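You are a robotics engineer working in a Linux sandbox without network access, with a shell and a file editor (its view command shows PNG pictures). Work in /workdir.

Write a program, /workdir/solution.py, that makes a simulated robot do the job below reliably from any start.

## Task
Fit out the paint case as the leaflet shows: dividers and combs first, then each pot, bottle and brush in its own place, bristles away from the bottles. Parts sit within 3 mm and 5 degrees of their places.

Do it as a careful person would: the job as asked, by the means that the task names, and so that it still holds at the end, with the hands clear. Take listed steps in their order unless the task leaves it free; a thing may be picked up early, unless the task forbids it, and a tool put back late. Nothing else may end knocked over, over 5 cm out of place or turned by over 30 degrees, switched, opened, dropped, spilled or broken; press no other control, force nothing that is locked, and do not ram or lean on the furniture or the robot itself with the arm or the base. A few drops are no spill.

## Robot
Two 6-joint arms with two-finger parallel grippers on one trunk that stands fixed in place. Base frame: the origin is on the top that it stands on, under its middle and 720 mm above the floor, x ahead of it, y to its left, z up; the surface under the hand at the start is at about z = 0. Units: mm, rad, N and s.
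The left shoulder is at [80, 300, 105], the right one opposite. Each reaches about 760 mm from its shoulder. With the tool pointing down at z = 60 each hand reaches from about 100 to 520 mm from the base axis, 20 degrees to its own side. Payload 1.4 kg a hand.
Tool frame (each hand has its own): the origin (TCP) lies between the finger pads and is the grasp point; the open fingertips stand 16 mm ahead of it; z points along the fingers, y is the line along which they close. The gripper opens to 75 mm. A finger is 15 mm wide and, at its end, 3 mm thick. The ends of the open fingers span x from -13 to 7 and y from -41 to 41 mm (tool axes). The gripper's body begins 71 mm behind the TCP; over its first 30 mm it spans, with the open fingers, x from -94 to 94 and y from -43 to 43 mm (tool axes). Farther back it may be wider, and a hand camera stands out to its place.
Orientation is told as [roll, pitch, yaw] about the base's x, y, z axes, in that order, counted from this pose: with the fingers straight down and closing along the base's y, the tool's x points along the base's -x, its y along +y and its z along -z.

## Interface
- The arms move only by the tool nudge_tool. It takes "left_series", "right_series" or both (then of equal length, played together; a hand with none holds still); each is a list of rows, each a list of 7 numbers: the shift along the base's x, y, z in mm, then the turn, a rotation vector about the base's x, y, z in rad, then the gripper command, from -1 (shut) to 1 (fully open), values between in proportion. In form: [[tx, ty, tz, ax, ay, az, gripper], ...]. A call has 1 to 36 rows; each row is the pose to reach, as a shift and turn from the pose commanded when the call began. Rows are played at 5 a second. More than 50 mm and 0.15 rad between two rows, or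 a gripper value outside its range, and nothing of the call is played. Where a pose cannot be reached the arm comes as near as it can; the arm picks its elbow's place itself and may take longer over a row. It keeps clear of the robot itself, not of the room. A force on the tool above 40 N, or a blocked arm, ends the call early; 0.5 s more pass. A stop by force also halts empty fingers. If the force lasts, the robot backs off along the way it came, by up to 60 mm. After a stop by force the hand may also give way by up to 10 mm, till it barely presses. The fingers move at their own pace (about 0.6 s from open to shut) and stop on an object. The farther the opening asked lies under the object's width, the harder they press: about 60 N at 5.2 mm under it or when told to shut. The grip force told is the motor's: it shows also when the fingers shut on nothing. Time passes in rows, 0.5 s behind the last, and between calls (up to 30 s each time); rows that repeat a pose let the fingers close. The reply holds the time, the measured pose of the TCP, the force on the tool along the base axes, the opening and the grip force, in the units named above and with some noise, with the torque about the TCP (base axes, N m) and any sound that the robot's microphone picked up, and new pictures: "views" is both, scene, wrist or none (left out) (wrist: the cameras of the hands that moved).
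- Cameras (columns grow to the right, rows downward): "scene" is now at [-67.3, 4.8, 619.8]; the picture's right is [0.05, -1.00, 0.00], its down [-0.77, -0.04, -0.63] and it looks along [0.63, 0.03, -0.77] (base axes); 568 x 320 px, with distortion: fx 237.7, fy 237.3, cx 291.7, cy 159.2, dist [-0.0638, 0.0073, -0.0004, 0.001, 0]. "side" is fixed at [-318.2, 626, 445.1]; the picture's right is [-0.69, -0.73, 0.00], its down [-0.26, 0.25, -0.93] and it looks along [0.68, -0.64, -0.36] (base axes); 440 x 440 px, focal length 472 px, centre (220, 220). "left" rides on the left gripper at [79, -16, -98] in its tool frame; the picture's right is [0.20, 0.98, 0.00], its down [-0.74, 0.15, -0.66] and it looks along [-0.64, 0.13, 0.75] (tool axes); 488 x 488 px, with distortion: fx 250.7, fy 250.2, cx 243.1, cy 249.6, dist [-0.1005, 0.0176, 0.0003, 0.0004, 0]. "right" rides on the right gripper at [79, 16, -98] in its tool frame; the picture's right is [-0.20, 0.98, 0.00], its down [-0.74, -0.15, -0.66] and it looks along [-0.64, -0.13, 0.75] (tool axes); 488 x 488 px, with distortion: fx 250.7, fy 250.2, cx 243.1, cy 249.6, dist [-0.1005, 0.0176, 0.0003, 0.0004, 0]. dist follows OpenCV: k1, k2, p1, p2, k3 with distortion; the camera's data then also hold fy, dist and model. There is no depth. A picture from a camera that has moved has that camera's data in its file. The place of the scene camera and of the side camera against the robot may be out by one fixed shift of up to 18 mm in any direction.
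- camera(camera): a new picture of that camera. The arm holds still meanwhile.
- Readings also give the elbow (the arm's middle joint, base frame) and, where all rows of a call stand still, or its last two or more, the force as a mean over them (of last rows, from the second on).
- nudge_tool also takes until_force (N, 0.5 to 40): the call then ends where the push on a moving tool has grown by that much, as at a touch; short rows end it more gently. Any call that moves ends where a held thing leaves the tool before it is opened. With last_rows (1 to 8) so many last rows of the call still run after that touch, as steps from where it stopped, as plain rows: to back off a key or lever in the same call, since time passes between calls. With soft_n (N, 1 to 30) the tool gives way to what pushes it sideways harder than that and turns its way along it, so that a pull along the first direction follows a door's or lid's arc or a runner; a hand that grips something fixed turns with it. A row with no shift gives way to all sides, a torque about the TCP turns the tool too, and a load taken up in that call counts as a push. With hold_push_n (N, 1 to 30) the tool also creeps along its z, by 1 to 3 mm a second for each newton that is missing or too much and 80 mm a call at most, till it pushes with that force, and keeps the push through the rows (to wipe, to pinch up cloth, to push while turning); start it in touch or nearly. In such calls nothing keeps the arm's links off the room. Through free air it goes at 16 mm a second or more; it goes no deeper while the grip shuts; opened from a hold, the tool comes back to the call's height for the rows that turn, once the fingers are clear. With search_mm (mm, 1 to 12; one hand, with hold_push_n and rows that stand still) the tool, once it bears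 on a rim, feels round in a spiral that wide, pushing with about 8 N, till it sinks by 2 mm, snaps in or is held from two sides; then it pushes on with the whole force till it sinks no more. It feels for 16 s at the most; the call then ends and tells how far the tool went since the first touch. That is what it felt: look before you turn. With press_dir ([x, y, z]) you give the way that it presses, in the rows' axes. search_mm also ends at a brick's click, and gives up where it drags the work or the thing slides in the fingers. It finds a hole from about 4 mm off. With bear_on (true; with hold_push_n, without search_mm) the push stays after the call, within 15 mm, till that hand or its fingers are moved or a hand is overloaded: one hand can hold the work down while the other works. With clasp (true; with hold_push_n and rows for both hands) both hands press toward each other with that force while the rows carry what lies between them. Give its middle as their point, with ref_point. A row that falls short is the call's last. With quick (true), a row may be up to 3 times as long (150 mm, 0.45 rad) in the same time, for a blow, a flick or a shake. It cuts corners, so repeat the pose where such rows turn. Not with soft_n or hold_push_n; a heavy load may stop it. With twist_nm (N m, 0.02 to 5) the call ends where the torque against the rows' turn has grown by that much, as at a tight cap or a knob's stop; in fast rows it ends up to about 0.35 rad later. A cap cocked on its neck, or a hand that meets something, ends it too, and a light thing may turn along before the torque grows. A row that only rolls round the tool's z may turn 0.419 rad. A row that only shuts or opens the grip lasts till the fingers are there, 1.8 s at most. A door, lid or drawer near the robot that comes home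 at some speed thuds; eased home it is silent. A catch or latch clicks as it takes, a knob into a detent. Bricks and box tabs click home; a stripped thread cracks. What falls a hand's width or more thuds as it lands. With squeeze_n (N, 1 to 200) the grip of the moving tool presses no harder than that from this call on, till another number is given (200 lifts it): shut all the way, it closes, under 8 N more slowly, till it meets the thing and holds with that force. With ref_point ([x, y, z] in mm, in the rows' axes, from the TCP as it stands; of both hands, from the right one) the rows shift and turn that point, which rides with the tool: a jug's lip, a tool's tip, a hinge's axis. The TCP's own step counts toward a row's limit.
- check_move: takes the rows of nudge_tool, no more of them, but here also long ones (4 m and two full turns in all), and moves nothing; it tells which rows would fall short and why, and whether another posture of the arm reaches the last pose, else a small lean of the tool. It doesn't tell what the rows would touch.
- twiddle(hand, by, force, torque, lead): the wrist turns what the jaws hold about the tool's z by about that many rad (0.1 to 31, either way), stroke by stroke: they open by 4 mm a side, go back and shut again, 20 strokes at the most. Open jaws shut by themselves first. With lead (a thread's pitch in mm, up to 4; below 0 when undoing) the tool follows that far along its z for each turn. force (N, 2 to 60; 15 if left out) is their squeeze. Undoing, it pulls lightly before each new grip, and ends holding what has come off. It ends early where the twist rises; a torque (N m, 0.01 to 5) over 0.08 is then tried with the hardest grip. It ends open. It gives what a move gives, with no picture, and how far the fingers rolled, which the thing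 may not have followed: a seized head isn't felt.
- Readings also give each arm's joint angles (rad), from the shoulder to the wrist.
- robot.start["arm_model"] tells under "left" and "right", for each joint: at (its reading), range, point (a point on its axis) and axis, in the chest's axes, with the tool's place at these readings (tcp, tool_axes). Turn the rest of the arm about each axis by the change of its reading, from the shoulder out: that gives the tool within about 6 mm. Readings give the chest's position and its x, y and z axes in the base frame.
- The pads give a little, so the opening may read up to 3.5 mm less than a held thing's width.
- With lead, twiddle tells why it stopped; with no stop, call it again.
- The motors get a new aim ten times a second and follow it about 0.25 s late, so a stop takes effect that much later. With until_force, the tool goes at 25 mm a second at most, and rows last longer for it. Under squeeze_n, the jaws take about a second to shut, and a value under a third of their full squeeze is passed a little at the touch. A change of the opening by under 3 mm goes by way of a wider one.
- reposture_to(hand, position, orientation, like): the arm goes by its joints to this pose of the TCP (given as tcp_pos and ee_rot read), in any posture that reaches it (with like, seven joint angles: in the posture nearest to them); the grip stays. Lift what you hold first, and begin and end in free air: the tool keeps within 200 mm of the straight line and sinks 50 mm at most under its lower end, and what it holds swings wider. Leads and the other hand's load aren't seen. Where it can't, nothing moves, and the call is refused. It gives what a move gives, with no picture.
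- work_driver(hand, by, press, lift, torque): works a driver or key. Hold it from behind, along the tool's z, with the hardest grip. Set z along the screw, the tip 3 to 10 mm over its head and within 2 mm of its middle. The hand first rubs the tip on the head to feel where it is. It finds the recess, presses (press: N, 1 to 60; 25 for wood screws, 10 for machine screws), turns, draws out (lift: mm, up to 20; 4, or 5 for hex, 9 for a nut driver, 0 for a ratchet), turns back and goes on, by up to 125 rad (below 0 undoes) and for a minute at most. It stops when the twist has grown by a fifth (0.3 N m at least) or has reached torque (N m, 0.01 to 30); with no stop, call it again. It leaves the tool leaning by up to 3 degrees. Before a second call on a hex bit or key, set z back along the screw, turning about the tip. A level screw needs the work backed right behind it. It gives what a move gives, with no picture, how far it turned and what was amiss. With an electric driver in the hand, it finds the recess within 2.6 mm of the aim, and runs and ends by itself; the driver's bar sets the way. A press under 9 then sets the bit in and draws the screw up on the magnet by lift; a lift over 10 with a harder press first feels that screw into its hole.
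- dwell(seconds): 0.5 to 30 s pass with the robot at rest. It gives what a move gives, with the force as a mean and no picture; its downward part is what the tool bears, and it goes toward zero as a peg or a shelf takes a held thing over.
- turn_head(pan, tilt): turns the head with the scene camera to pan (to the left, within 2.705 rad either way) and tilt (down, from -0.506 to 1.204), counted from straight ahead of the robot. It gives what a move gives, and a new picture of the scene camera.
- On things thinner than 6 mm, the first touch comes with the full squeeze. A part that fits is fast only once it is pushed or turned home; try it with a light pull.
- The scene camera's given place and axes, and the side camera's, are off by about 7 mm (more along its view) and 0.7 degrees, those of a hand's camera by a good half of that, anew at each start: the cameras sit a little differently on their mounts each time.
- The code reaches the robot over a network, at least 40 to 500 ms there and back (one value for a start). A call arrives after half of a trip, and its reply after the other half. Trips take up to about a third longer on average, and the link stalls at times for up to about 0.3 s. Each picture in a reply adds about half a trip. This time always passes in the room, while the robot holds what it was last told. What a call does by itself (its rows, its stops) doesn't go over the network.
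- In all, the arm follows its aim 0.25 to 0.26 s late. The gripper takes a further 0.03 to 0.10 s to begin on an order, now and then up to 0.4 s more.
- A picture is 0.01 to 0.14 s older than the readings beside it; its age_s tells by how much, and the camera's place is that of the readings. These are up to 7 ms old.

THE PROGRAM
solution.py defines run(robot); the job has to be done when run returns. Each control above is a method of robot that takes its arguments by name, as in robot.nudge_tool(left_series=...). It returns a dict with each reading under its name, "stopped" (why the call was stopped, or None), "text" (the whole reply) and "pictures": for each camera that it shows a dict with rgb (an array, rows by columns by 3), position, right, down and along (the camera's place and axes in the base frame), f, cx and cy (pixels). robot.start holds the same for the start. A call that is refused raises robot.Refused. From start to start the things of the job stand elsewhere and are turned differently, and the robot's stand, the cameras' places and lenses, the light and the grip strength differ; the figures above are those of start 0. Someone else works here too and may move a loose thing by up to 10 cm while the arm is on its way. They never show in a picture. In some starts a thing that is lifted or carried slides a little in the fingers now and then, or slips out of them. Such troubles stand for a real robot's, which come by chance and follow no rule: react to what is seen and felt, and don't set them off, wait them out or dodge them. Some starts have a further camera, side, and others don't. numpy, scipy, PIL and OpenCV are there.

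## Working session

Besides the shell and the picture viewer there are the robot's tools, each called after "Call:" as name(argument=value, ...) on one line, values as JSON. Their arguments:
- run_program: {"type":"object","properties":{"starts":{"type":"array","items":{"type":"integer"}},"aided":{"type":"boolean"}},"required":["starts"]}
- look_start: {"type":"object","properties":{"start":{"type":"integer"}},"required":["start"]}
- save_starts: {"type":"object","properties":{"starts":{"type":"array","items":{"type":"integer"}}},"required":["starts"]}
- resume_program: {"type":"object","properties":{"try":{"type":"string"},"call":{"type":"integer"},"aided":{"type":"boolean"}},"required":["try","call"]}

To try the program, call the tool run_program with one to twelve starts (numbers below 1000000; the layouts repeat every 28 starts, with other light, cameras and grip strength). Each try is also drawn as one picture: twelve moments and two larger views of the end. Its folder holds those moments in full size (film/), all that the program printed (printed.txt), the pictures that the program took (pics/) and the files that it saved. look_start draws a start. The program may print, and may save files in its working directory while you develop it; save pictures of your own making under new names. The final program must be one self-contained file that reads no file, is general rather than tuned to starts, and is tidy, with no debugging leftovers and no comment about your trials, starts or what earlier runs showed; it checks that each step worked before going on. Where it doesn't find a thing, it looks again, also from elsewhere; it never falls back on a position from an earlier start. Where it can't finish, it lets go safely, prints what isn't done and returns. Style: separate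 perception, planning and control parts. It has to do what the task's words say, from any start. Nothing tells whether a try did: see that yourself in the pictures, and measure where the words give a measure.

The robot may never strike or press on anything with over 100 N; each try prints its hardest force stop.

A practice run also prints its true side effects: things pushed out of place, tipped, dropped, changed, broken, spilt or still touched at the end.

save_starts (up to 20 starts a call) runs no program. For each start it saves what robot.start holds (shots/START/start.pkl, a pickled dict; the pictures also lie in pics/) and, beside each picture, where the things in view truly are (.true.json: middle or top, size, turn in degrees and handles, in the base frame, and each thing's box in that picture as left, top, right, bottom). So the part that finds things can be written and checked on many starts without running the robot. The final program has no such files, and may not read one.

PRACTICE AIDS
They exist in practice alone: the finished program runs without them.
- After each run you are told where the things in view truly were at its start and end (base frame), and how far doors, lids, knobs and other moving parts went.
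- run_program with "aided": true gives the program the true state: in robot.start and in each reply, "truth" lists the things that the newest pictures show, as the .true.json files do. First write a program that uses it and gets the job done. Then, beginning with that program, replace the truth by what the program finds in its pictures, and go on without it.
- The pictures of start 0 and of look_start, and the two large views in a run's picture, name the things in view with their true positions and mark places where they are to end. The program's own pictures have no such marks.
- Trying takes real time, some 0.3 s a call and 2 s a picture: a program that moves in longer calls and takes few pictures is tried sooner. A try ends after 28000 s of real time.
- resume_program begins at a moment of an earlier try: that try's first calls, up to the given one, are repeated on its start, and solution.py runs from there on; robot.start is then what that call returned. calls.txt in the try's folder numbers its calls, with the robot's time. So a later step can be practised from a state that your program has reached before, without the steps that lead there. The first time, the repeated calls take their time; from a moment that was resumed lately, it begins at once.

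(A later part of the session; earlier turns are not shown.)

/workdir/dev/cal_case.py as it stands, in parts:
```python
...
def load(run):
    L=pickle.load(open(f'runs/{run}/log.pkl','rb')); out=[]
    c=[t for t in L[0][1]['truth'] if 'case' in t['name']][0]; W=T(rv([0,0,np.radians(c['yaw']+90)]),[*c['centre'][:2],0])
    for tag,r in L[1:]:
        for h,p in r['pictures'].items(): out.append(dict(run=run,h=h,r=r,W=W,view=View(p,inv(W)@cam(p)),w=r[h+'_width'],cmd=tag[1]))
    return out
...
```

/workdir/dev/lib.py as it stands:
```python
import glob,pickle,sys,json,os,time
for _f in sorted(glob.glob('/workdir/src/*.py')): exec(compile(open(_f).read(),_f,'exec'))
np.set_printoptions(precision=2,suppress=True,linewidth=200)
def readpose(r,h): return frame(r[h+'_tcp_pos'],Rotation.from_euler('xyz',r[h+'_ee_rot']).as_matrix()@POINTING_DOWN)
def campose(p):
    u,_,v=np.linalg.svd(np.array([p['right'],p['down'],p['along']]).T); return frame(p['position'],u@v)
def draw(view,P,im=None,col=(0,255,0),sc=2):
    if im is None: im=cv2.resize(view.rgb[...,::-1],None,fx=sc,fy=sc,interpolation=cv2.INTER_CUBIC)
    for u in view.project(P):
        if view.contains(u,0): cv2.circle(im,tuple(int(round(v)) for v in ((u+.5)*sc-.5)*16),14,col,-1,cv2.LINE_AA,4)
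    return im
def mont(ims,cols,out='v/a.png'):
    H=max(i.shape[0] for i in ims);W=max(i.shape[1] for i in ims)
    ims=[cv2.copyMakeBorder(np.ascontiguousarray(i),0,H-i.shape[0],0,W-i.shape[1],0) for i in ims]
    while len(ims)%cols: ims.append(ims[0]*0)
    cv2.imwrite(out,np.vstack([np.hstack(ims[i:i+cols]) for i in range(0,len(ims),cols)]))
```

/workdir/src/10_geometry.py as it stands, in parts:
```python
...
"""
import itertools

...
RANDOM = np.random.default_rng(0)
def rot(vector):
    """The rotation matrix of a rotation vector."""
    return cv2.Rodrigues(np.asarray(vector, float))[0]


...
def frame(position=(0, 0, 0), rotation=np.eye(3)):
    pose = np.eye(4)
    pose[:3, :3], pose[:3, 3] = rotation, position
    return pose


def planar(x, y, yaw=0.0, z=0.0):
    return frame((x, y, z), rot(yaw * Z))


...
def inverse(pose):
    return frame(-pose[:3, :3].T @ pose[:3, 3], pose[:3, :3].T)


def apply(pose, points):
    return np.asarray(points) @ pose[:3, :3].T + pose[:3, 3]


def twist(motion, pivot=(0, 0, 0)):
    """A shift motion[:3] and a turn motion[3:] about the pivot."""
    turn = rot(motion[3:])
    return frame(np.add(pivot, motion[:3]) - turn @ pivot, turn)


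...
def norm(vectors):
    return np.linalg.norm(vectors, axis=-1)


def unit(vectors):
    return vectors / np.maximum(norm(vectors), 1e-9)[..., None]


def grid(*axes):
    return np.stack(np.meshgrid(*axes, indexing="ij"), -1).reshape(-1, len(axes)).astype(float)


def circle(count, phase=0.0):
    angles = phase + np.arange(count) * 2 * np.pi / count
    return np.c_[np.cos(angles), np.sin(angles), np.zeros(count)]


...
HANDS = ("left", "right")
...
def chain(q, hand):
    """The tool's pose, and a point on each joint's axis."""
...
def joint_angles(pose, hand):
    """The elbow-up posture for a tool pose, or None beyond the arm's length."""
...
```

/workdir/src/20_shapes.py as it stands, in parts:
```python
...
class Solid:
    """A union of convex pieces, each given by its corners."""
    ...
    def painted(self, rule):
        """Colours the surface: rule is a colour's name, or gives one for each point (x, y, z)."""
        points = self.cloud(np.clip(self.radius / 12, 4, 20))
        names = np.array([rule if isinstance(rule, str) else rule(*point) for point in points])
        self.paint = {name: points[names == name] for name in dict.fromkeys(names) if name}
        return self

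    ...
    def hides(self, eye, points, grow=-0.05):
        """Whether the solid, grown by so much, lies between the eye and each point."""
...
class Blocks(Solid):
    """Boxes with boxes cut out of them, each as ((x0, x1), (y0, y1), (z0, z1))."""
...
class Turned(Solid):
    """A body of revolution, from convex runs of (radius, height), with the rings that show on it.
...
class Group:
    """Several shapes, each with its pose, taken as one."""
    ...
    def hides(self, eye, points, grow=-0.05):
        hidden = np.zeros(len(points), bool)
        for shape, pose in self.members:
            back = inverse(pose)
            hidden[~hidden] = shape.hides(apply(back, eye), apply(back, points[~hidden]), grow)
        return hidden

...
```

View /workdir/v/a.png

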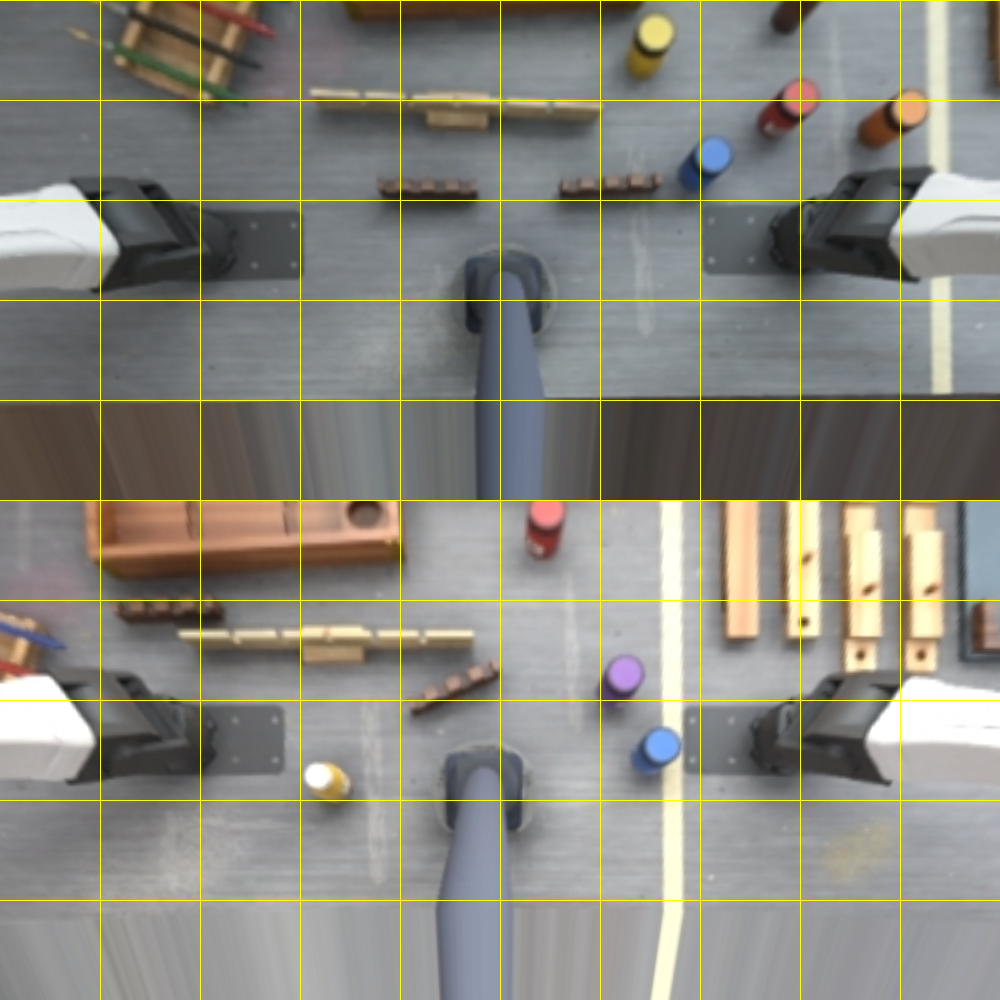

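View /workdir/v/b.png

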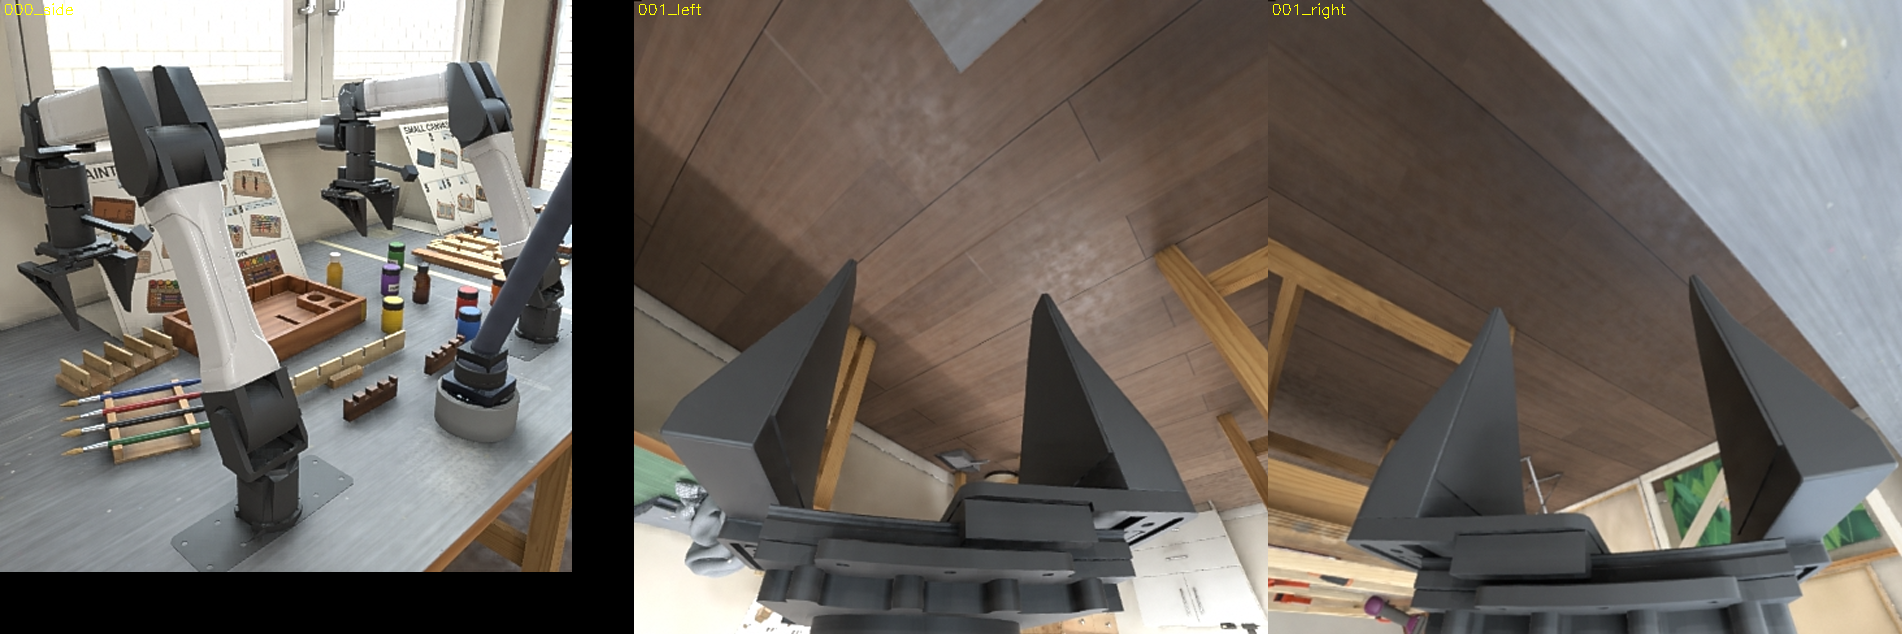

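```bash
cd /workdir && cat > src/30_models.py <<'E'

# =============================================================================
# Geometry: the things of the job, and the robot's bulk
# =============================================================================

ANY = (-200, 200)
RIM, FLOOR, GROOVE_FLOOR, BLOCK_TOP = 44.0, 12.0, 6.0, 30.0
LONG_SLOT = 36.8
CROSS_SLOTS = (90, 45, 0, -45, -90)
GROOVES = (60, -35)
POT_CELLS = {"red": 113.6, "orange": 67.5, "yellow": 22.5, "green": -22.5, "blue": -67.5, "purple": -113.6}
BOTTLE_HOLES = {"brown": -8.1, "oil": -59.1}
BRUSH_NOTCHES = {"black": 3, "blue": -21, "green": -45, "red": -69}


def about(middle, width):
    return middle - width / 2, middle + width / 2


def post(*levels):
    """An upright convex body from (x, y, z, radius) levels."""
    return np.vstack([(x, y, z) + radius * circle(12) for x, y, z, radius in levels])


CASE = Blocks([[(-95, 95), (-145, 145), (0, RIM)]],
              [[(-85, 85), (-88, 135), (FLOOR, 60)], [(17.8, 85), (-135, 135), (FLOOR, 60)],
               [(-85, 85), (-135, 135), (BLOCK_TOP, 60)], [about(LONG_SLOT, 5.8), (-139.4, 139.4), (FLOOR, 60)],
               *[[(17.8, 89.4), about(y, 5.8), (FLOOR, 60)] for y in CROSS_SLOTS],
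               *[[(-81.4, 15.4), about(y, 12.8), (GROOVE_FLOOR, 60)] for y in GROOVES]],
              [(x, -111, BLOCK_TOP, 16.6) for x in BOTTLE_HOLES.values()]).painted("red wood")
LONG_DIVIDER = Blocks([[(-139, 139), (-2.5, 2.5), (0, 30)]],
                      [[about(x, 5.8), ANY, (14.6, 60)] for x in CROSS_SLOTS]).painted("pale wood")
SHORT_DIVIDER = Blocks([[(-33.5, 33.5), (-2.5, 2.5), (0, 30)]],
                       [[about(-18.5, 5.8), ANY, (-9, 15.4)]], spacing=2).painted("pale wood")
COMB = Blocks([[(-48, 48), (-6, 6), (0, 30)]],
              [[about(x, 11), ANY, (21, 60)] for x in (-36, -12, 12, 36)], spacing=2.5).painted("dark wood")
STAND = Blocks([[(-30, 30), (-16, 16), (0, 13.5)]], [[ANY, (-3.4, 3.4), (5, 60)]]).painted("pale wood")
RACK_SLOTS = (72, 36, 0, -36, -72)
RACK = Blocks([[(-32, 32), (-84, 84), (0, 13.5)]],
              [[ANY, about(y, 6.8), (5, 60)] for y in RACK_SLOTS]).painted("pale wood")


def pot_shape(colour):
    shape = Turned([[(18, 0), (18, 56)]], [(18, 0), (18, 43), (18, 56), (15, 56)])
    return shape.painted(lambda x, y, z: colour if z < 42 or np.hypot(x, y) < 14 else "black" if z > 44 else "")


def bottle_shape(colour, cap):
    shape = Turned([[(16, 0), (16, 48.5), (7.6, 60)], [(10.4, 60), (10.4, 74)]], [(16, 0), (10.4, 60), (10.4, 74)])
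    return shape.painted(lambda x, y, z: cap if z > 61 else colour if z < 52 else "")


def brush_shape(colour):
    """Its axis is x, with the bristles towards +x."""
    neck = {"red": 1.4, "green": 2.8, "blue": 3.4, "black": 4.1}[colour]
    shape = Turned([[(1.8, -95), (4.4, -70), (4.4, 44), (neck, 70)], [(neck, 70), (neck + 1, 78), (0.4, 95)]],
                   [(1.8, -95), (4.4, 44), (neck, 70)], turn=rot(np.pi / 2 * Y))
    return shape.painted(lambda x, y, z: colour if x < 42 else "pale wood" if 72 < x < 88 else "")


def leaflet_shape():
    """The leaning sheet, with the origin under the middle of its foot."""
    sheet = Blocks([[(0, 1.5), (-210, 210), (0, 297)]], spacing=8).painted("white")
    return Group([(sheet, frame(rotation=rot(0.436 * Y)))])


LEAFLET = leaflet_shape()
LEAFLET_ROOM = Solid([[(x, y, z) for y in (-210, 210) for x, z in ((0, 0), (126, 270), (200, 0), (200, 270))]])

FINGER_LEVELS = ((15.5, -4, 2.6), (-12, -26, 7.4), (-50, -48, 24), (-62, -52, 26))  # z, far x, thickness
FINGERS = {side: Solid([[(x, side * y, z) for z, far, thick in levels for x in (far, 7) for y in (0, thick)]
                        for levels in (FINGER_LEVELS[:2], FINGER_LEVELS[1:])]) for side in (-1, 1)}
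PALM = Solid([grid((-85, 9), (-48, 48), (-60, -85)), post((-44, 0, -85, 34), (-44, 0, -195, 34))])
TRUNK = Solid([post((0, 0, 0, 52), (0, 0, 50, 52), (0, 0, 105, 36)), post((0, 0, 100, 24), (-130, 0, 560, 24)),
               *[post((60, y, 0, 38), (60, y, 60, 38)) for y in (-300, 300)],
               *[grid((24, 96), about(y, 202), (0, 3)) for y in (-300, 300)]])
SHOULDERS = Solid([post((60, y, 45, 55), (60, y, 165, 60)) for y in (-300, 300)])


def gripper_shape(opening):
    fingers = [(shape, frame(side * opening / 2 * Y)) for side, shape in FINGERS.items()]
    return Group([*fingers, (PALM, np.eye(4))])


def arm_shape(q, hand):
    tool, joints = chain(q, hand)
    ball = np.vstack([np.eye(3), -np.eye(3), unit(grid(*[(-1, 1)] * 3))])
    ends = [*joints[:5], apply(tool, (-20, 0, -40))]
    return Solid([np.vstack([a + 48 * ball, b + 48 * ball]) for a, b in zip(ends, ends[1:])])


class Thing:
    """Something on the table. Its seat is its pose in its holder (a thing or an arm), or in the world."""

    def __init__(self, name, shape, turns=1):
        self.name, self.shape = name, shape
        self.symmetries = [planar(0, 0, 2 * np.pi * k / turns) for k in range(turns)]
        self.holder = self.seat = None

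    @property
    def pose(self):
        return self.seat if self.holder is None else self.holder.pose @ self.seat

    def put(self, pose, holder=None):
        self.holder, self.seat = holder, pose if holder is None else inverse(holder.pose) @ pose


class Part(Thing):
    """A thing to be fitted.

    place: its pose in the case, or several to choose from. width and grips: how the fingers hold it.
    mouth: the height in the case of its origin as it begins to enter its place. rest: its height on the table.
    """

    def __init__(self, name, kind, shape, places, turns, width, grips, mouth, rest=0.0):
        super().__init__(name, shape, turns)
        self.kind, self.places, self.width, self.grips, self.mouth, self.rest = kind, places, width, grips, mouth, rest
        self.round = turns > 2


def leaflet_parts():
    """The parts in the order of the leaflet's steps."""
    across = np.pi / 2
    parts = [Part("long divider", "long", LONG_DIVIDER, [planar(LONG_SLOT, 0, across, FLOOR)], 2, 5,
                  [(x, 0, 28) for x in (-22.5, 22.5, -67.5, 67.5)], RIM)]
    parts += [Part(f"short divider {k + 1}", "short", SHORT_DIVIDER,
                   [planar(LONG_SLOT + 18.5, y, 0, FLOOR) for y in CROSS_SLOTS], 1, 5, [(3, 0, 29)], RIM)
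              for k in range(5)]
    parts += [Part(f"comb {k + 1}", "comb", COMB, [planar(-33, y, 0, GROOVE_FLOOR) for y in GROOVES], 2, 12,
                   [(0, 0, 26)], FLOOR) for k in range(2)]
    parts += [Part(f"{colour} pot", "pot", pot_shape(colour), [planar(62.1, y, 0, FLOOR)], 24, 36, [(0, 0, 52)], RIM)
              for colour, y in POT_CELLS.items()]
    parts += [Part(f"{colour} bottle", "bottle", bottle_shape(colour, cap), [planar(x, -111, 0, FLOOR)], 24, 32,
                   [(0, 0, 50)], BLOCK_TOP) for (colour, x), cap in zip(BOTTLE_HOLES.items(), ("black", "white"))]
    parts += [Part(f"{colour} brush", "brush", brush_shape(colour), [planar(x, 23.5, across, 31.4)], 1, 8.8,
                   [(-10, 0, 7)], 38.0, 20.0) for colour, x in BRUSH_NOTCHES.items()]
    return parts

E
cat > src/40_view.py <<'E'

# =============================================================================
# Perception: pictures
# =============================================================================

# Hue (degrees), saturation and brightness ranges, with the table as grey of brightness 1.
COLOURS = {
    "red wood": ((11, 28), (0.24, 0.75), (0.45, 3.0)),
    "pale wood": ((26, 50), (0.17, 0.58), (0.65, 3.0)),
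    "dark wood": ((2, 32), (0.22, 0.75), (0.12, 0.85)),
    "red": ((-14, 10), (0.36, 1.1), (0.3, 3.0)),
    "orange": ((17, 35), (0.53, 1.1), (0.6, 3.0)),
    "yellow": ((40, 66), (0.4, 1.1), (0.5, 3.0)),
    "green": ((90, 160), (0.22, 1.1), (0.2, 3.0)),
    "blue": ((205, 238), (0.33, 1.1), (0.3, 3.0)),
    "purple": ((258, 305), (0.24, 1.1), (0.3, 3.0)),
    "oil": ((32, 52), (0.42, 1.1), (0.5, 3.0)),
    "brown": ((-5, 32), (0.22, 1.1), (0.08, 0.95)),
    "black": (None, (-0.1, 0.3), (0.01, 0.66)),
    "white": (None, (-0.1, 0.16), (1.2, 9.0)),
}
TABLE = grid(np.arange(0, 620, 12), np.arange(-700, 850, 12), [0])
LEVELS = 4
DIRECTIONS = 12


class View:
    """A picture, its camera, and the shapes (shape, pose) that stand in front of what is looked for."""

    def __init__(self, picture, pose, blinds=()):
        self.rgb, self.pose, self.blinds = picture["rgb"], pose, list(blinds)
        self.focal = np.array([picture["f"], picture.get("fy", picture["f"])])
        self.centre = np.array([picture["cx"], picture["cy"]])
        self.distortion = np.array(picture.get("dist", np.zeros(5)), float)
        self.size = np.array(self.rgb.shape[1::-1])
        self.tone = cv2.GaussianBlur(np.sqrt(self.rgb.astype(np.float32) + 8) * 16, (0, 0), 0.6)
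        self.maps = {}

    def behind(self, blinds):
        """The same view with more shapes in the way."""
        view = copy.copy(self)
        view.blinds = self.blinds + list(blinds)
        return view

    @property
    def eye(self):
        return self.pose[:3, 3]

    def project(self, points):
        """Pixels of points; those outside the lens's field land far off the picture."""
        local = (points - self.eye) @ self.pose[:3, :3]
        depth = np.maximum(local[..., 2], 1e-3)
        x, y = local[..., 0] / depth, local[..., 1] / depth
        square = np.minimum(x * x + y * y, 3.5)
        k1, k2, p1, p2 = self.distortion[:4]
        gain = 1 + k1 * square + k2 * square * square
        near = square < 3.5
        bent = np.stack([x * gain + near * (2 * p1 * x * y + p2 * (square + 2 * x * x)),
                         y * gain + near * (2 * p2 * x * y + p1 * (square + 2 * y * y))], -1)
        return np.clip(bent * self.focal + self.centre, -1e4, 1e4)

    def contains(self, pixels, border=3):
        return ((pixels > border) & (pixels < self.size - 1 - border)).all(-1)

    def sees(self, points):
        seen = self.contains(self.project(points))
        for shape, pose in self.blinds:
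            back = inverse(pose)
            seen[seen] = ~shape.hides(apply(back, self.eye), apply(back, points[seen]), 2.0)
        return seen

    def normals(self, points, directions):
        """Pixels of edge points, the edges' normals there, and their length in pixels per mm."""
        pixels = self.project(points)
        along = (self.project(points + 0.05 * directions) - pixels) / 0.05
        return pixels, unit(along)[..., ::-1] * (1, -1), norm(along)

    def hsv(self):
        """Hue, saturation and brightness, balanced on the grey of the table."""
        if "hsv" not in self.maps:
            smooth = cv2.GaussianBlur(self.rgb.astype(np.float32) + 1, (0, 0), 0.5)
            grey = look_up(smooth[None], self.project(TABLE[self.sees(TABLE)]))
            grey = smooth[::8, ::8].reshape(-1, 3) if len(grey) < 40 else grey
            saturation = 1 - grey.min(1) / grey.max(1)
            grey = np.median(grey[saturation <= max(0.2, np.percentile(saturation, 10))], 0)
            self.maps["hsv"] = cv2.split(cv2.cvtColor(smooth / grey.astype(np.float32), cv2.COLOR_RGB2HSV))
        return self.maps["hsv"]

    def colour(self, name, level=0):
        """How well each pixel has the colour, from 0 to 1; each level halves the sharpness."""
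        if (name, level) not in self.maps:
            if level:
                match = cv2.GaussianBlur(self.colour(name, level - 1)[0], (0, 0), 0.9 * 2 ** (level - 1))
            else:
                (hue, saturation, value), (hues, saturations, values) = self.hsv(), COLOURS[name]
                match = within(saturation, saturations, 0.1) * within(np.log(value), np.log(values), 0.25)
                if hues:
                    match *= within((hue + 40) % 360 - 40, hues, 6)
            self.maps[name, level] = match.astype(np.float32)[None]
        return self.maps[name, level]

    def edges(self, level=0):
        """For each direction, how clearly each pixel shows an edge across it, from 0 to 1."""
        if level not in self.maps:
            if level:
                wider = np.ones((2 ** (level - 1) + 1 | 1,) * 2)
                maps = [cv2.blur(cv2.dilate(layer, wider), (2 ** level + 1,) * 2) for layer in self.edges(level - 1)]
            else:
                gx, gy = (cv2.Sobel(self.tone, -1, *order) / 8 for order in ((1, 0), (0, 1)))
                xx, xy, yy = (gx * gx).mean(2), (gx * gy).mean(2), (gy * gy).mean(2)
                maps = []
                for c, s in circle(2 * DIRECTIONS)[:DIRECTIONS, :2].astype(np.float32):
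                    across = np.maximum(xx * c * c + 2 * xy * c * s + yy * s * s, 0)
                    clear = np.maximum(np.sqrt(across) - 1.5 * np.sqrt(np.maximum(xx + yy - across, 0)) - 0.5, 0)
                    maps.append(cv2.GaussianBlur(clear / (clear + 4), (0, 0), 0.8))
            self.maps[level] = np.array(maps)
        return self.maps[level]


def within(values, span, softness):
    return np.clip(0.5 + np.minimum(values - span[0], span[1] - values) / softness, 0, 1)


def look_up(maps, pixels, layers=0):
    cells = np.clip(np.rint(pixels).astype(int), 0, np.array(maps.shape[2:0:-1]) - 1)
    return maps[layers, cells[..., 1], cells[..., 0]]


def sample(image, pixels):
    """The image at pixels given as rows x columns x 2."""
    return cv2.remap(image, pixels.astype(np.float32), None, cv2.INTER_LINEAR, borderMode=cv2.BORDER_REPLICATE)


def find_edges(image, pixels, normals, reach, rising=False):
    """Offset along each normal of the likeliest edge, and its strength (0 where there is none).

    With rising, only edges that get brighter along the normal count.
    """
    step = 0.5 if reach <= 4 else 1.0
    offsets = np.arange(-reach - 2 * step, reach + 2.1 * step, step)
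    line = pixels[:, None] + offsets[:, None] * normals[:, None]
    along = normals[:, None, ::-1] * (1, -1)
    profile = np.mean([sample(image, line + shift * along) for shift in (-1.5, 0, 1.5)], 0)
    slope = (profile[:, 2:] - profile[:, :-2]) / (2 * step)
    strength = np.sqrt((slope ** 2).mean(2))
    before, middle, after = strength[:, :-2], strength[:, 1:-1], strength[:, 2:]
    peak = (middle >= before) & (middle > after) & (middle > 1.5)
    if rising:
        peak &= slope[:, 1:-1].sum(2) > 0
    merit = peak * middle / (middle + 5) * np.exp(-0.5 * (offsets[2:-2] / (0.7 * reach)) ** 2)
    best = np.arange(len(pixels)), merit.argmax(1)
    a, b, c, found = before[best], middle[best], after[best], peak[best]
    return offsets[2:-2][best[1]] + found * step * 0.5 * (a - c) / np.minimum(a - 2 * b + c, -1e-6), b * found

E
cat > src/45_locate.py <<'E'

# =============================================================================
# Perception: fitting shapes to pictures
# =============================================================================

Sighting = collections.namedtuple("Sighting", "pose edges colour score")
NOTHING = Sighting(None, 0.0, 0.0, 0.0)


def thinned(count, most):
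    return RANDOM.permutation(count)[:most]


def visible_edges(view, shape, pose):
    """The shape's edge points and directions, in its own frame, that the view should show."""
    points, directions = shape.edges(apply(inverse(pose), view.eye))
    placed = apply(pose, points)
    length = view.normals(placed, directions @ pose[:3, :3].T)[2]
    keep = view.sees(placed) & (length * norm(placed - view.eye) > 0.2 * view.focal[0])
    return points[keep], directions[keep]


class Pattern:
    """What a view should show of a shape near a pose: edges, coloured points, and points just outside."""

    def __init__(self, view, shape, pose, most=120):
        self.view, self.pose, self.pivot = view, pose, shape.middle
        eye = apply(inverse(pose), view.eye)
        points, directions = visible_edges(view, shape, pose)
        beside = unit(np.cross(directions, points - eye)) * max(4, 2.5 * norm(shape.middle - eye) / view.focal[0])
        outside = np.vstack([points + beside, points - beside])
        outside = outside[~shape.hides(eye, 3 * outside - 2 * eye, 1.5) & view.sees(apply(pose, outside))]
        self.outside = outside[thinned(len(outside), most // 2)]
        kept = thinned(len(points), most)
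        self.points, self.directions = points[kept], directions[kept]
        self.paint = {name: own[~shape.hides(eye, own) & view.sees(apply(pose, own))]
                      for name, own in shape.paint.items()}
        self.painted = sum(map(len, self.paint.values()))
        self.paint = {name: (len(own) / self.painted, own[thinned(len(own), most // 2)])
                      for name, own in self.paint.items() if len(own)}
        self.enough = len(points) >= 12 and len(outside) > 0

    def score(self, motions, level):
        """Edge and colour agreement for each motion of the shape in its own frame."""
        view = self.view
        turns = (self.pose[:3, :3] @ Rotation.from_rotvec(motions[:, 3:]).as_matrix()).transpose(0, 2, 1)
        origins = apply(self.pose, motions[:, None, :3] + self.pivot)

        def pixels(points):
            return view.project((points - self.pivot) @ turns + origins)

        def share(maps, at, layers=0):
            return (look_up(maps, at, layers) * view.contains(at, 0)).mean(1)

        at = pixels(self.points)
        along = pixels(self.points + 0.1 * self.directions) - at
        layers = np.rint(np.arctan2(-along[..., 0], along[..., 1]) / np.pi * DIRECTIONS).astype(int) % DIRECTIONS
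        around, colour = pixels(self.outside), np.zeros(len(motions))
        for name, (weight, points) in self.paint.items():
            maps = view.colour(name, level)
            colour += weight * (share(maps, pixels(points)) - 0.5 * share(maps, around))
        return share(view.edges(level), at, layers), colour


def search(view, shape, pose, doubt, modes=6):
    """The likeliest few motions (own frame) of a shape whose pose is known to within doubt, best first."""
    pattern = Pattern(view, shape, pose)
    if not pattern.enough:
        return []
    pixels_per_mm = view.focal[0] / np.median(norm(apply(pose, pattern.points) - view.eye))
    lever = np.r_[np.ones(3), np.full(3, 0.6 * shape.radius)]
    blur = (doubt * lever).max() * pixels_per_mm

    def merit(steps, step):
        level = int(np.clip(np.log2(max(step * blur, 1) / 1.5), 0, LEVELS - 1))
        return np.add(*pattern.score(steps * doubt, level)) - 0.008 * (steps ** 2).sum(1)

    steps = 1.2 * RANDOM.normal(size=(int(np.clip(blur * 80, 200, 1500)), 6))
    steps, best = steps[np.argsort(-merit(steps, 0.3))], []
    while len(steps) and len(best) < modes:
        best.append(steps[0])
        steps = steps[norm((steps - steps[0]) * doubt * lever) * pixels_per_mm > max(0.5 * blur, 3)]
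    best, step = np.array(best), 0.45
    while True:
        stride = np.minimum(step * blur / pixels_per_mm / (doubt * lever), 0.6)
        tries = best[:, None] + stride * RANDOM.normal(size=(len(best), 90, 6)) * np.linspace(0, 1.2, 90)[:, None]
        merits = merit(tries.reshape(-1, 6), step).reshape(len(best), -1)
        order = np.argsort(-merits.max(1))[:max(2, len(best) - 1)]
        best, step = tries[np.arange(len(best)), merits.argmax(1)][order], step * 0.6
        if step * blur < 0.6:
            return best[:2] * doubt


def edge_step(view, placed, directions, reach, basis, rising=False):
    """How edge points move across the picture with a twist in the basis, how far they should, and their weights."""
    pixels, normals, _ = view.normals(placed, directions)
    offsets, strength = find_edges(view.tone, pixels, normals, reach, rising)
    slope = np.stack([((view.project(placed + 0.01 * axis) - pixels) * normals).sum(1) / 0.01
                      for axis in basis[:3, :3].T], 1)
    rates = np.c_[slope, np.cross(apply(inverse(basis), placed), slope)]
    return rates, offsets, strength / (strength + 5) * view.contains(pixels)


def robust_step(rates, offsets, weights, motion, doubt, reach):
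    """The change of a motion that fits the edges, with the motion's size held by its doubt."""
    step = np.zeros(len(motion))
    for scale in (0.7, 0.4, 0.3, 0.3):
        trust = weights / (1 + ((offsets - rates @ step) / max(0.6, reach * scale)) ** 2) ** 2
        step = np.linalg.solve((rates.T * trust) @ rates + np.diag(doubt ** -2.0),
                               (rates.T * trust) @ offsets - motion / doubt ** 2)
    return step


def fit(view, shape, pose, doubt, motion):
    """Draws the shape's edges onto the picture's, beginning with a motion from the pose."""
    for reaches in ((4, 3, 3), (2.5, 2, 2, 1.5)):
        points, directions = visible_edges(view, shape, pose @ twist(motion, shape.middle))
        if len(points) < 12:
            return NOTHING
        for reach in reaches:
            now = pose @ twist(motion, shape.middle)
            basis = frame(apply(now, shape.middle), pose[:3, :3])
            rates, offsets, weights = edge_step(view, apply(now, points), directions @ now[:3, :3].T, reach, basis)
            motion = motion + robust_step(rates, offsets, weights, motion, doubt, reach)
    now = pose @ twist(motion, shape.middle)
    pattern = Pattern(view, shape, now, 400)
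    if not pattern.enough:
        return NOTHING
    clear, colour = pattern.score(np.zeros((1, 6)), 0)
    score = clear[0] + colour[0] - 0.008 * ((motion / doubt) ** 2).sum()
    return Sighting(now, np.mean((weights > 0) & (np.abs(offsets) < 1)), colour[0], score)


def locate(view, shape, pose, doubt):
    """The best sighting of a shape near a pose; doubt holds the six deviations in its own frame."""
    doubt = np.asarray(doubt, float)
    sightings = [fit(view, shape, pose, doubt, motion) for motion in search(view, shape, pose, doubt)]
    return best_of(sightings)


def best_of(sightings):
    return max([NOTHING, *sightings], key=lambda sighting: sighting.score)


def hunches(view, shape, height, turns, area, count):
    """Poses on the table, within an area ((x0, x1), (y0, y1)), where the shape's colour has its footprint."""
    cell = 4.0
    xs, ys = (np.arange(*span, cell) for span in area)
    points = grid(xs, ys, [height + shape.middle[2]])
    colour = max(shape.paint, key=lambda name: len(shape.paint[name]))
    match = sample(view.colour(colour)[0], view.project(points).reshape(len(xs), len(ys), 2))
    likely = match.ravel() > 0.05
    match.ravel()[likely] *= view.sees(points[likely])
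    half = np.maximum(shape.size[:2], min(0.6 * shape.size[2], 30)) / 2
    reach = int(norm(half + 14) / cell)
    around = grid(*[np.arange(-reach, reach + 1) * cell] * 2, [0])
    yaws = np.arange(0, np.pi, np.clip(12 / shape.radius, 0.1, 0.3)) if turns <= 2 else [0.0]
    scores = []
    for yaw in yaws:
        beyond = (np.abs(around @ rot(yaw * Z))[:, :2] - half).max(1).reshape(2 * reach + 1, -1)
        inner, outer = beyond <= 0, (beyond > 4) & (beyond < 14)
        scores.append(cv2.filter2D(match, -1, inner / inner.sum() - 0.7 * outer / outer.sum(), borderType=0))
    best, found = np.max(scores, 0), []
    while len(found) < count and best.max() > 0.08:
        i, j = np.unravel_index(best.argmax(), best.shape)
        found.append(planar(xs[i], ys[j], yaws[np.argmax([s[i, j] for s in scores])], height))
        best[np.hypot(xs[:, None] - xs[i], ys - ys[j]) < max(25, 0.6 * shape.radius)] = 0
    return found + [pose @ planar(0, 0, np.pi) for pose in found if turns == 1]

E
sed -i 's/^import itertools$/import collections\nimport copy\nimport itertools/' src/10_geometry.py
cat > dev/t.py <<'E'
exec(open('dev/lib.py').read())
I=np.eye(4); ims=[]
AREA=((-20,620),(-650,900))
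for s in [int(a) for a in sys.argv[1:]]:
    L=pickle.load(open(glob.glob(f'runs/009_start{s}/log.pkl')[0],'rb')); p=L[2]['pictures']['scene']
    bl=[(arm_shape(joint_angles(readpose(L[2],h),h),h),I) for h in HANDS]+[(TRUNK,I)]
    v=View(p,campose(p),bl); v0=View(p,campose(p)); im=None; t0=time.time(); out=[]
    items=[('case',CASE,1,0,2),('rack',Group([(RACK,I)]+[(SHORT_DIVIDER,planar(0,y,0,5)) for y in RACK_SLOTS]),2,0,5),('long',Group([(STAND,I),(LONG_DIVIDER,planar(0,0,0,5))]),2,0,6)]
    P=leaflet_parts()
    items+=[(p.name,p.shape,len(p.symmetries),p.rest,4) for k in ('pot','brush','comb','bottle') for p in P if p.kind==k]
    for name,shape,turns,z,n in items:
        S=[locate(v,shape,g,(7,7,.1,.001,.001,.1 if turns<3 else .001)) for g in hunches(v,shape,z,turns,AREA,n)]
        S=sorted([x for x in S if x.pose is not None],key=lambda x:-x.score)
        if not S: out.append(name+' none'); continue
        b=S[0]; o=[x for x in S if norm(x.pose[:3,3]-b.pose[:3,3])>20 or (turns==1 and x.pose[:3,0]@b.pose[:3,0]<0)]
        out.append('%s %.2f/%.2f/%.2f|%.2f'%(name,b.edges,b.colour,b.score,o[0].score if o else 0))
        im=draw(v,apply(b.pose,visible_edges(v,shape,b.pose)[0][::2]),im,sc=1.7); v=v.behind([(shape,b.pose)])
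    print(s,'%.1fs'%(time.time()-t0),'; '.join(out)); ims.append(im)
mont(ims,2)
E
python dev/t.py 0 1 3 4
```

```text
0 22.7s case 0.71/0.79/1.17|1.16; rack 0.79/0.82/1.15|1.00; long 0.85/0.61/1.03|0.81; red pot 0.95/0.26/0.76|0.19; orange pot 0.93/0.21/0.70|0.31; yellow pot 0.80/0.33/0.88|0.34; green pot 0.95/0.39/0.81|0.47; blue pot 0.85/0.46/0.94|0.13; purple pot 0.89/0.26/0.73|0.00; black brush 0.81/0.65/1.11|1.04; blue brush 0.77/0.21/0.50|0.50; green brush 0.88/0.42/0.68|0.58; red brush 0.87/0.52/0.75|0.60; comb 1 0.67/0.70/0.94|0.80; comb 2 0.52/0.69/0.83|0.75; brown bottle 0.83/0.51/0.81|0.65; oil bottle 0.85/0.44/0.96|0.34
1 22.5s case 0.89/0.84/1.28|1.22; rack 0.78/0.89/1.12|0.51; long 0.88/0.78/1.24|1.07; red pot 0.76/0.39/0.90|0.22; orange pot 0.66/0.50/0.70|0.50; yellow pot 0.78/0.37/0.92|0.30; green pot 0.93/0.52/0.98|0.50; blue pot 0.89/0.42/0.91|0.47; purple pot 0.94/0.42/0.87|0.49; black brush 0.71/0.78/1.16|1.05; blue brush 0.52/0.23/0.30|0.26; green brush 0.91/0.20/0.51|0.44; red brush 0.82/0.29/0.58|0.45; comb 1 0.65/0.86/1.14|1.09; comb 2 0.81/0.78/1.10|0.92; brown bottle 0.78/0.58/0.79|0.68; oil bottle 0.59/0.39/0.81|0.65
3 23.9s case 0.67/0.56/0.81|0.75; rack 0.82/0.85/1.20|0.83; long 0.89/0.67/1.12|0.60; red pot 0.90/0.44/0.97|0.27; orange pot 0.89/0.22/0.75|0.52; yellow pot 0.90/0.26/0.83|0.42; green pot 0.95/0.44/0.96|0.21; blue pot 0.90/0.52/1.06|0.54; purple pot 0.92/0.53/1.10|0.00; black brush 0.84/0.78/1.22|1.20; blue brush 0.82/0.56/0.97|0.94; green brush 0.81/0.41/0.75|0.69; red brush 0.97/0.67/1.06|0.94; comb 1 0.32/0.77/0.99|0.96; comb 2 0.65/0.71/0.94|0.92; brown bottle 0.81/0.51/0.81|0.63; oil bottle 1.00/0.46/0.98|0.53
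4 21.9s case 0.50/0.73/1.01|0.97; rack 0.77/0.90/1.13|0.82; long 0.82/0.82/1.26|0.91; red pot 0.89/0.28/0.79|0.44; orange pot 0.83/0.33/0.50|0.44; yellow pot 0.75/0.24/0.74|0.31; green pot 0.95/0.27/0.68|0.57; blue pot 0.88/0.31/0.78|0.30; purple pot 0.86/0.35/0.81|0.00; black brush 0.50/0.75/1.10|1.08; blue brush 0.85/0.27/0.59|0.54; green brush none; red brush 0.80/0.56/0.96|0.76; comb 1 0.60/0.83/1.05|1.01; comb 2 0.77/0.69/1.01|0.93; brown bottle 0.81/0.50/0.76|0.70; oil bottle 0.87/0.30/0.79|0.66
```

View /workdir/v/a.png

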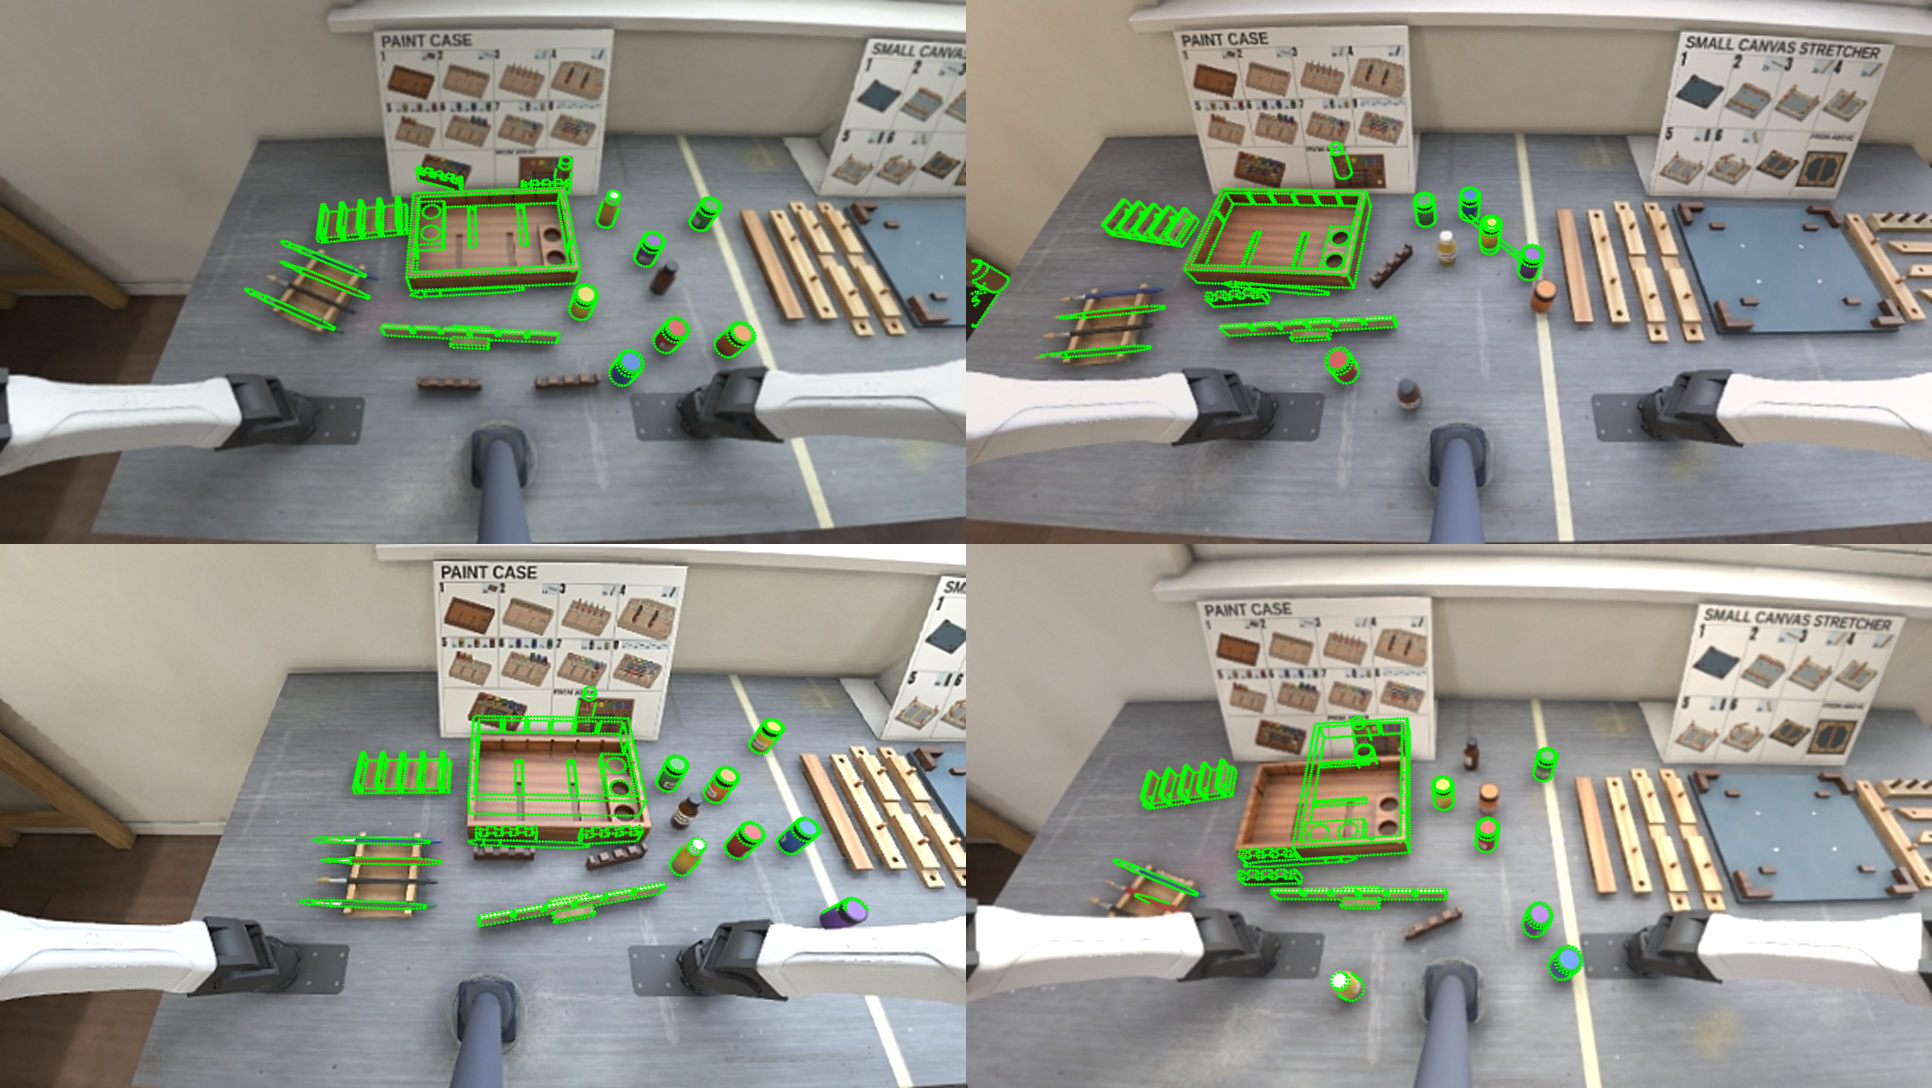

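```bash
cd /workdir && cat > dev/t2.py <<'E'
exec(open('dev/lib.py').read())
ims=[]
for s in (0,3,4,7):
    L=pickle.load(open(f'runs/009_start{s}/log.pkl','rb')); p=L[2]['pictures']['scene']; v=View(p,campose(p))
    c=lambda *n:(np.dstack([v.colour(k)[0] for k in n])*255).astype(np.uint8)
    h,sa,va=v.hsv()
    ims+=[v.rgb[...,::-1],c('pale wood','red wood','dark wood'),c('white','black','orange')]
mont([cv2.resize(i[30:290],None,fx=1.15,fy=1.15) for i in ims],3)
E
python dev/t2.py
```

```text
(no output)
```

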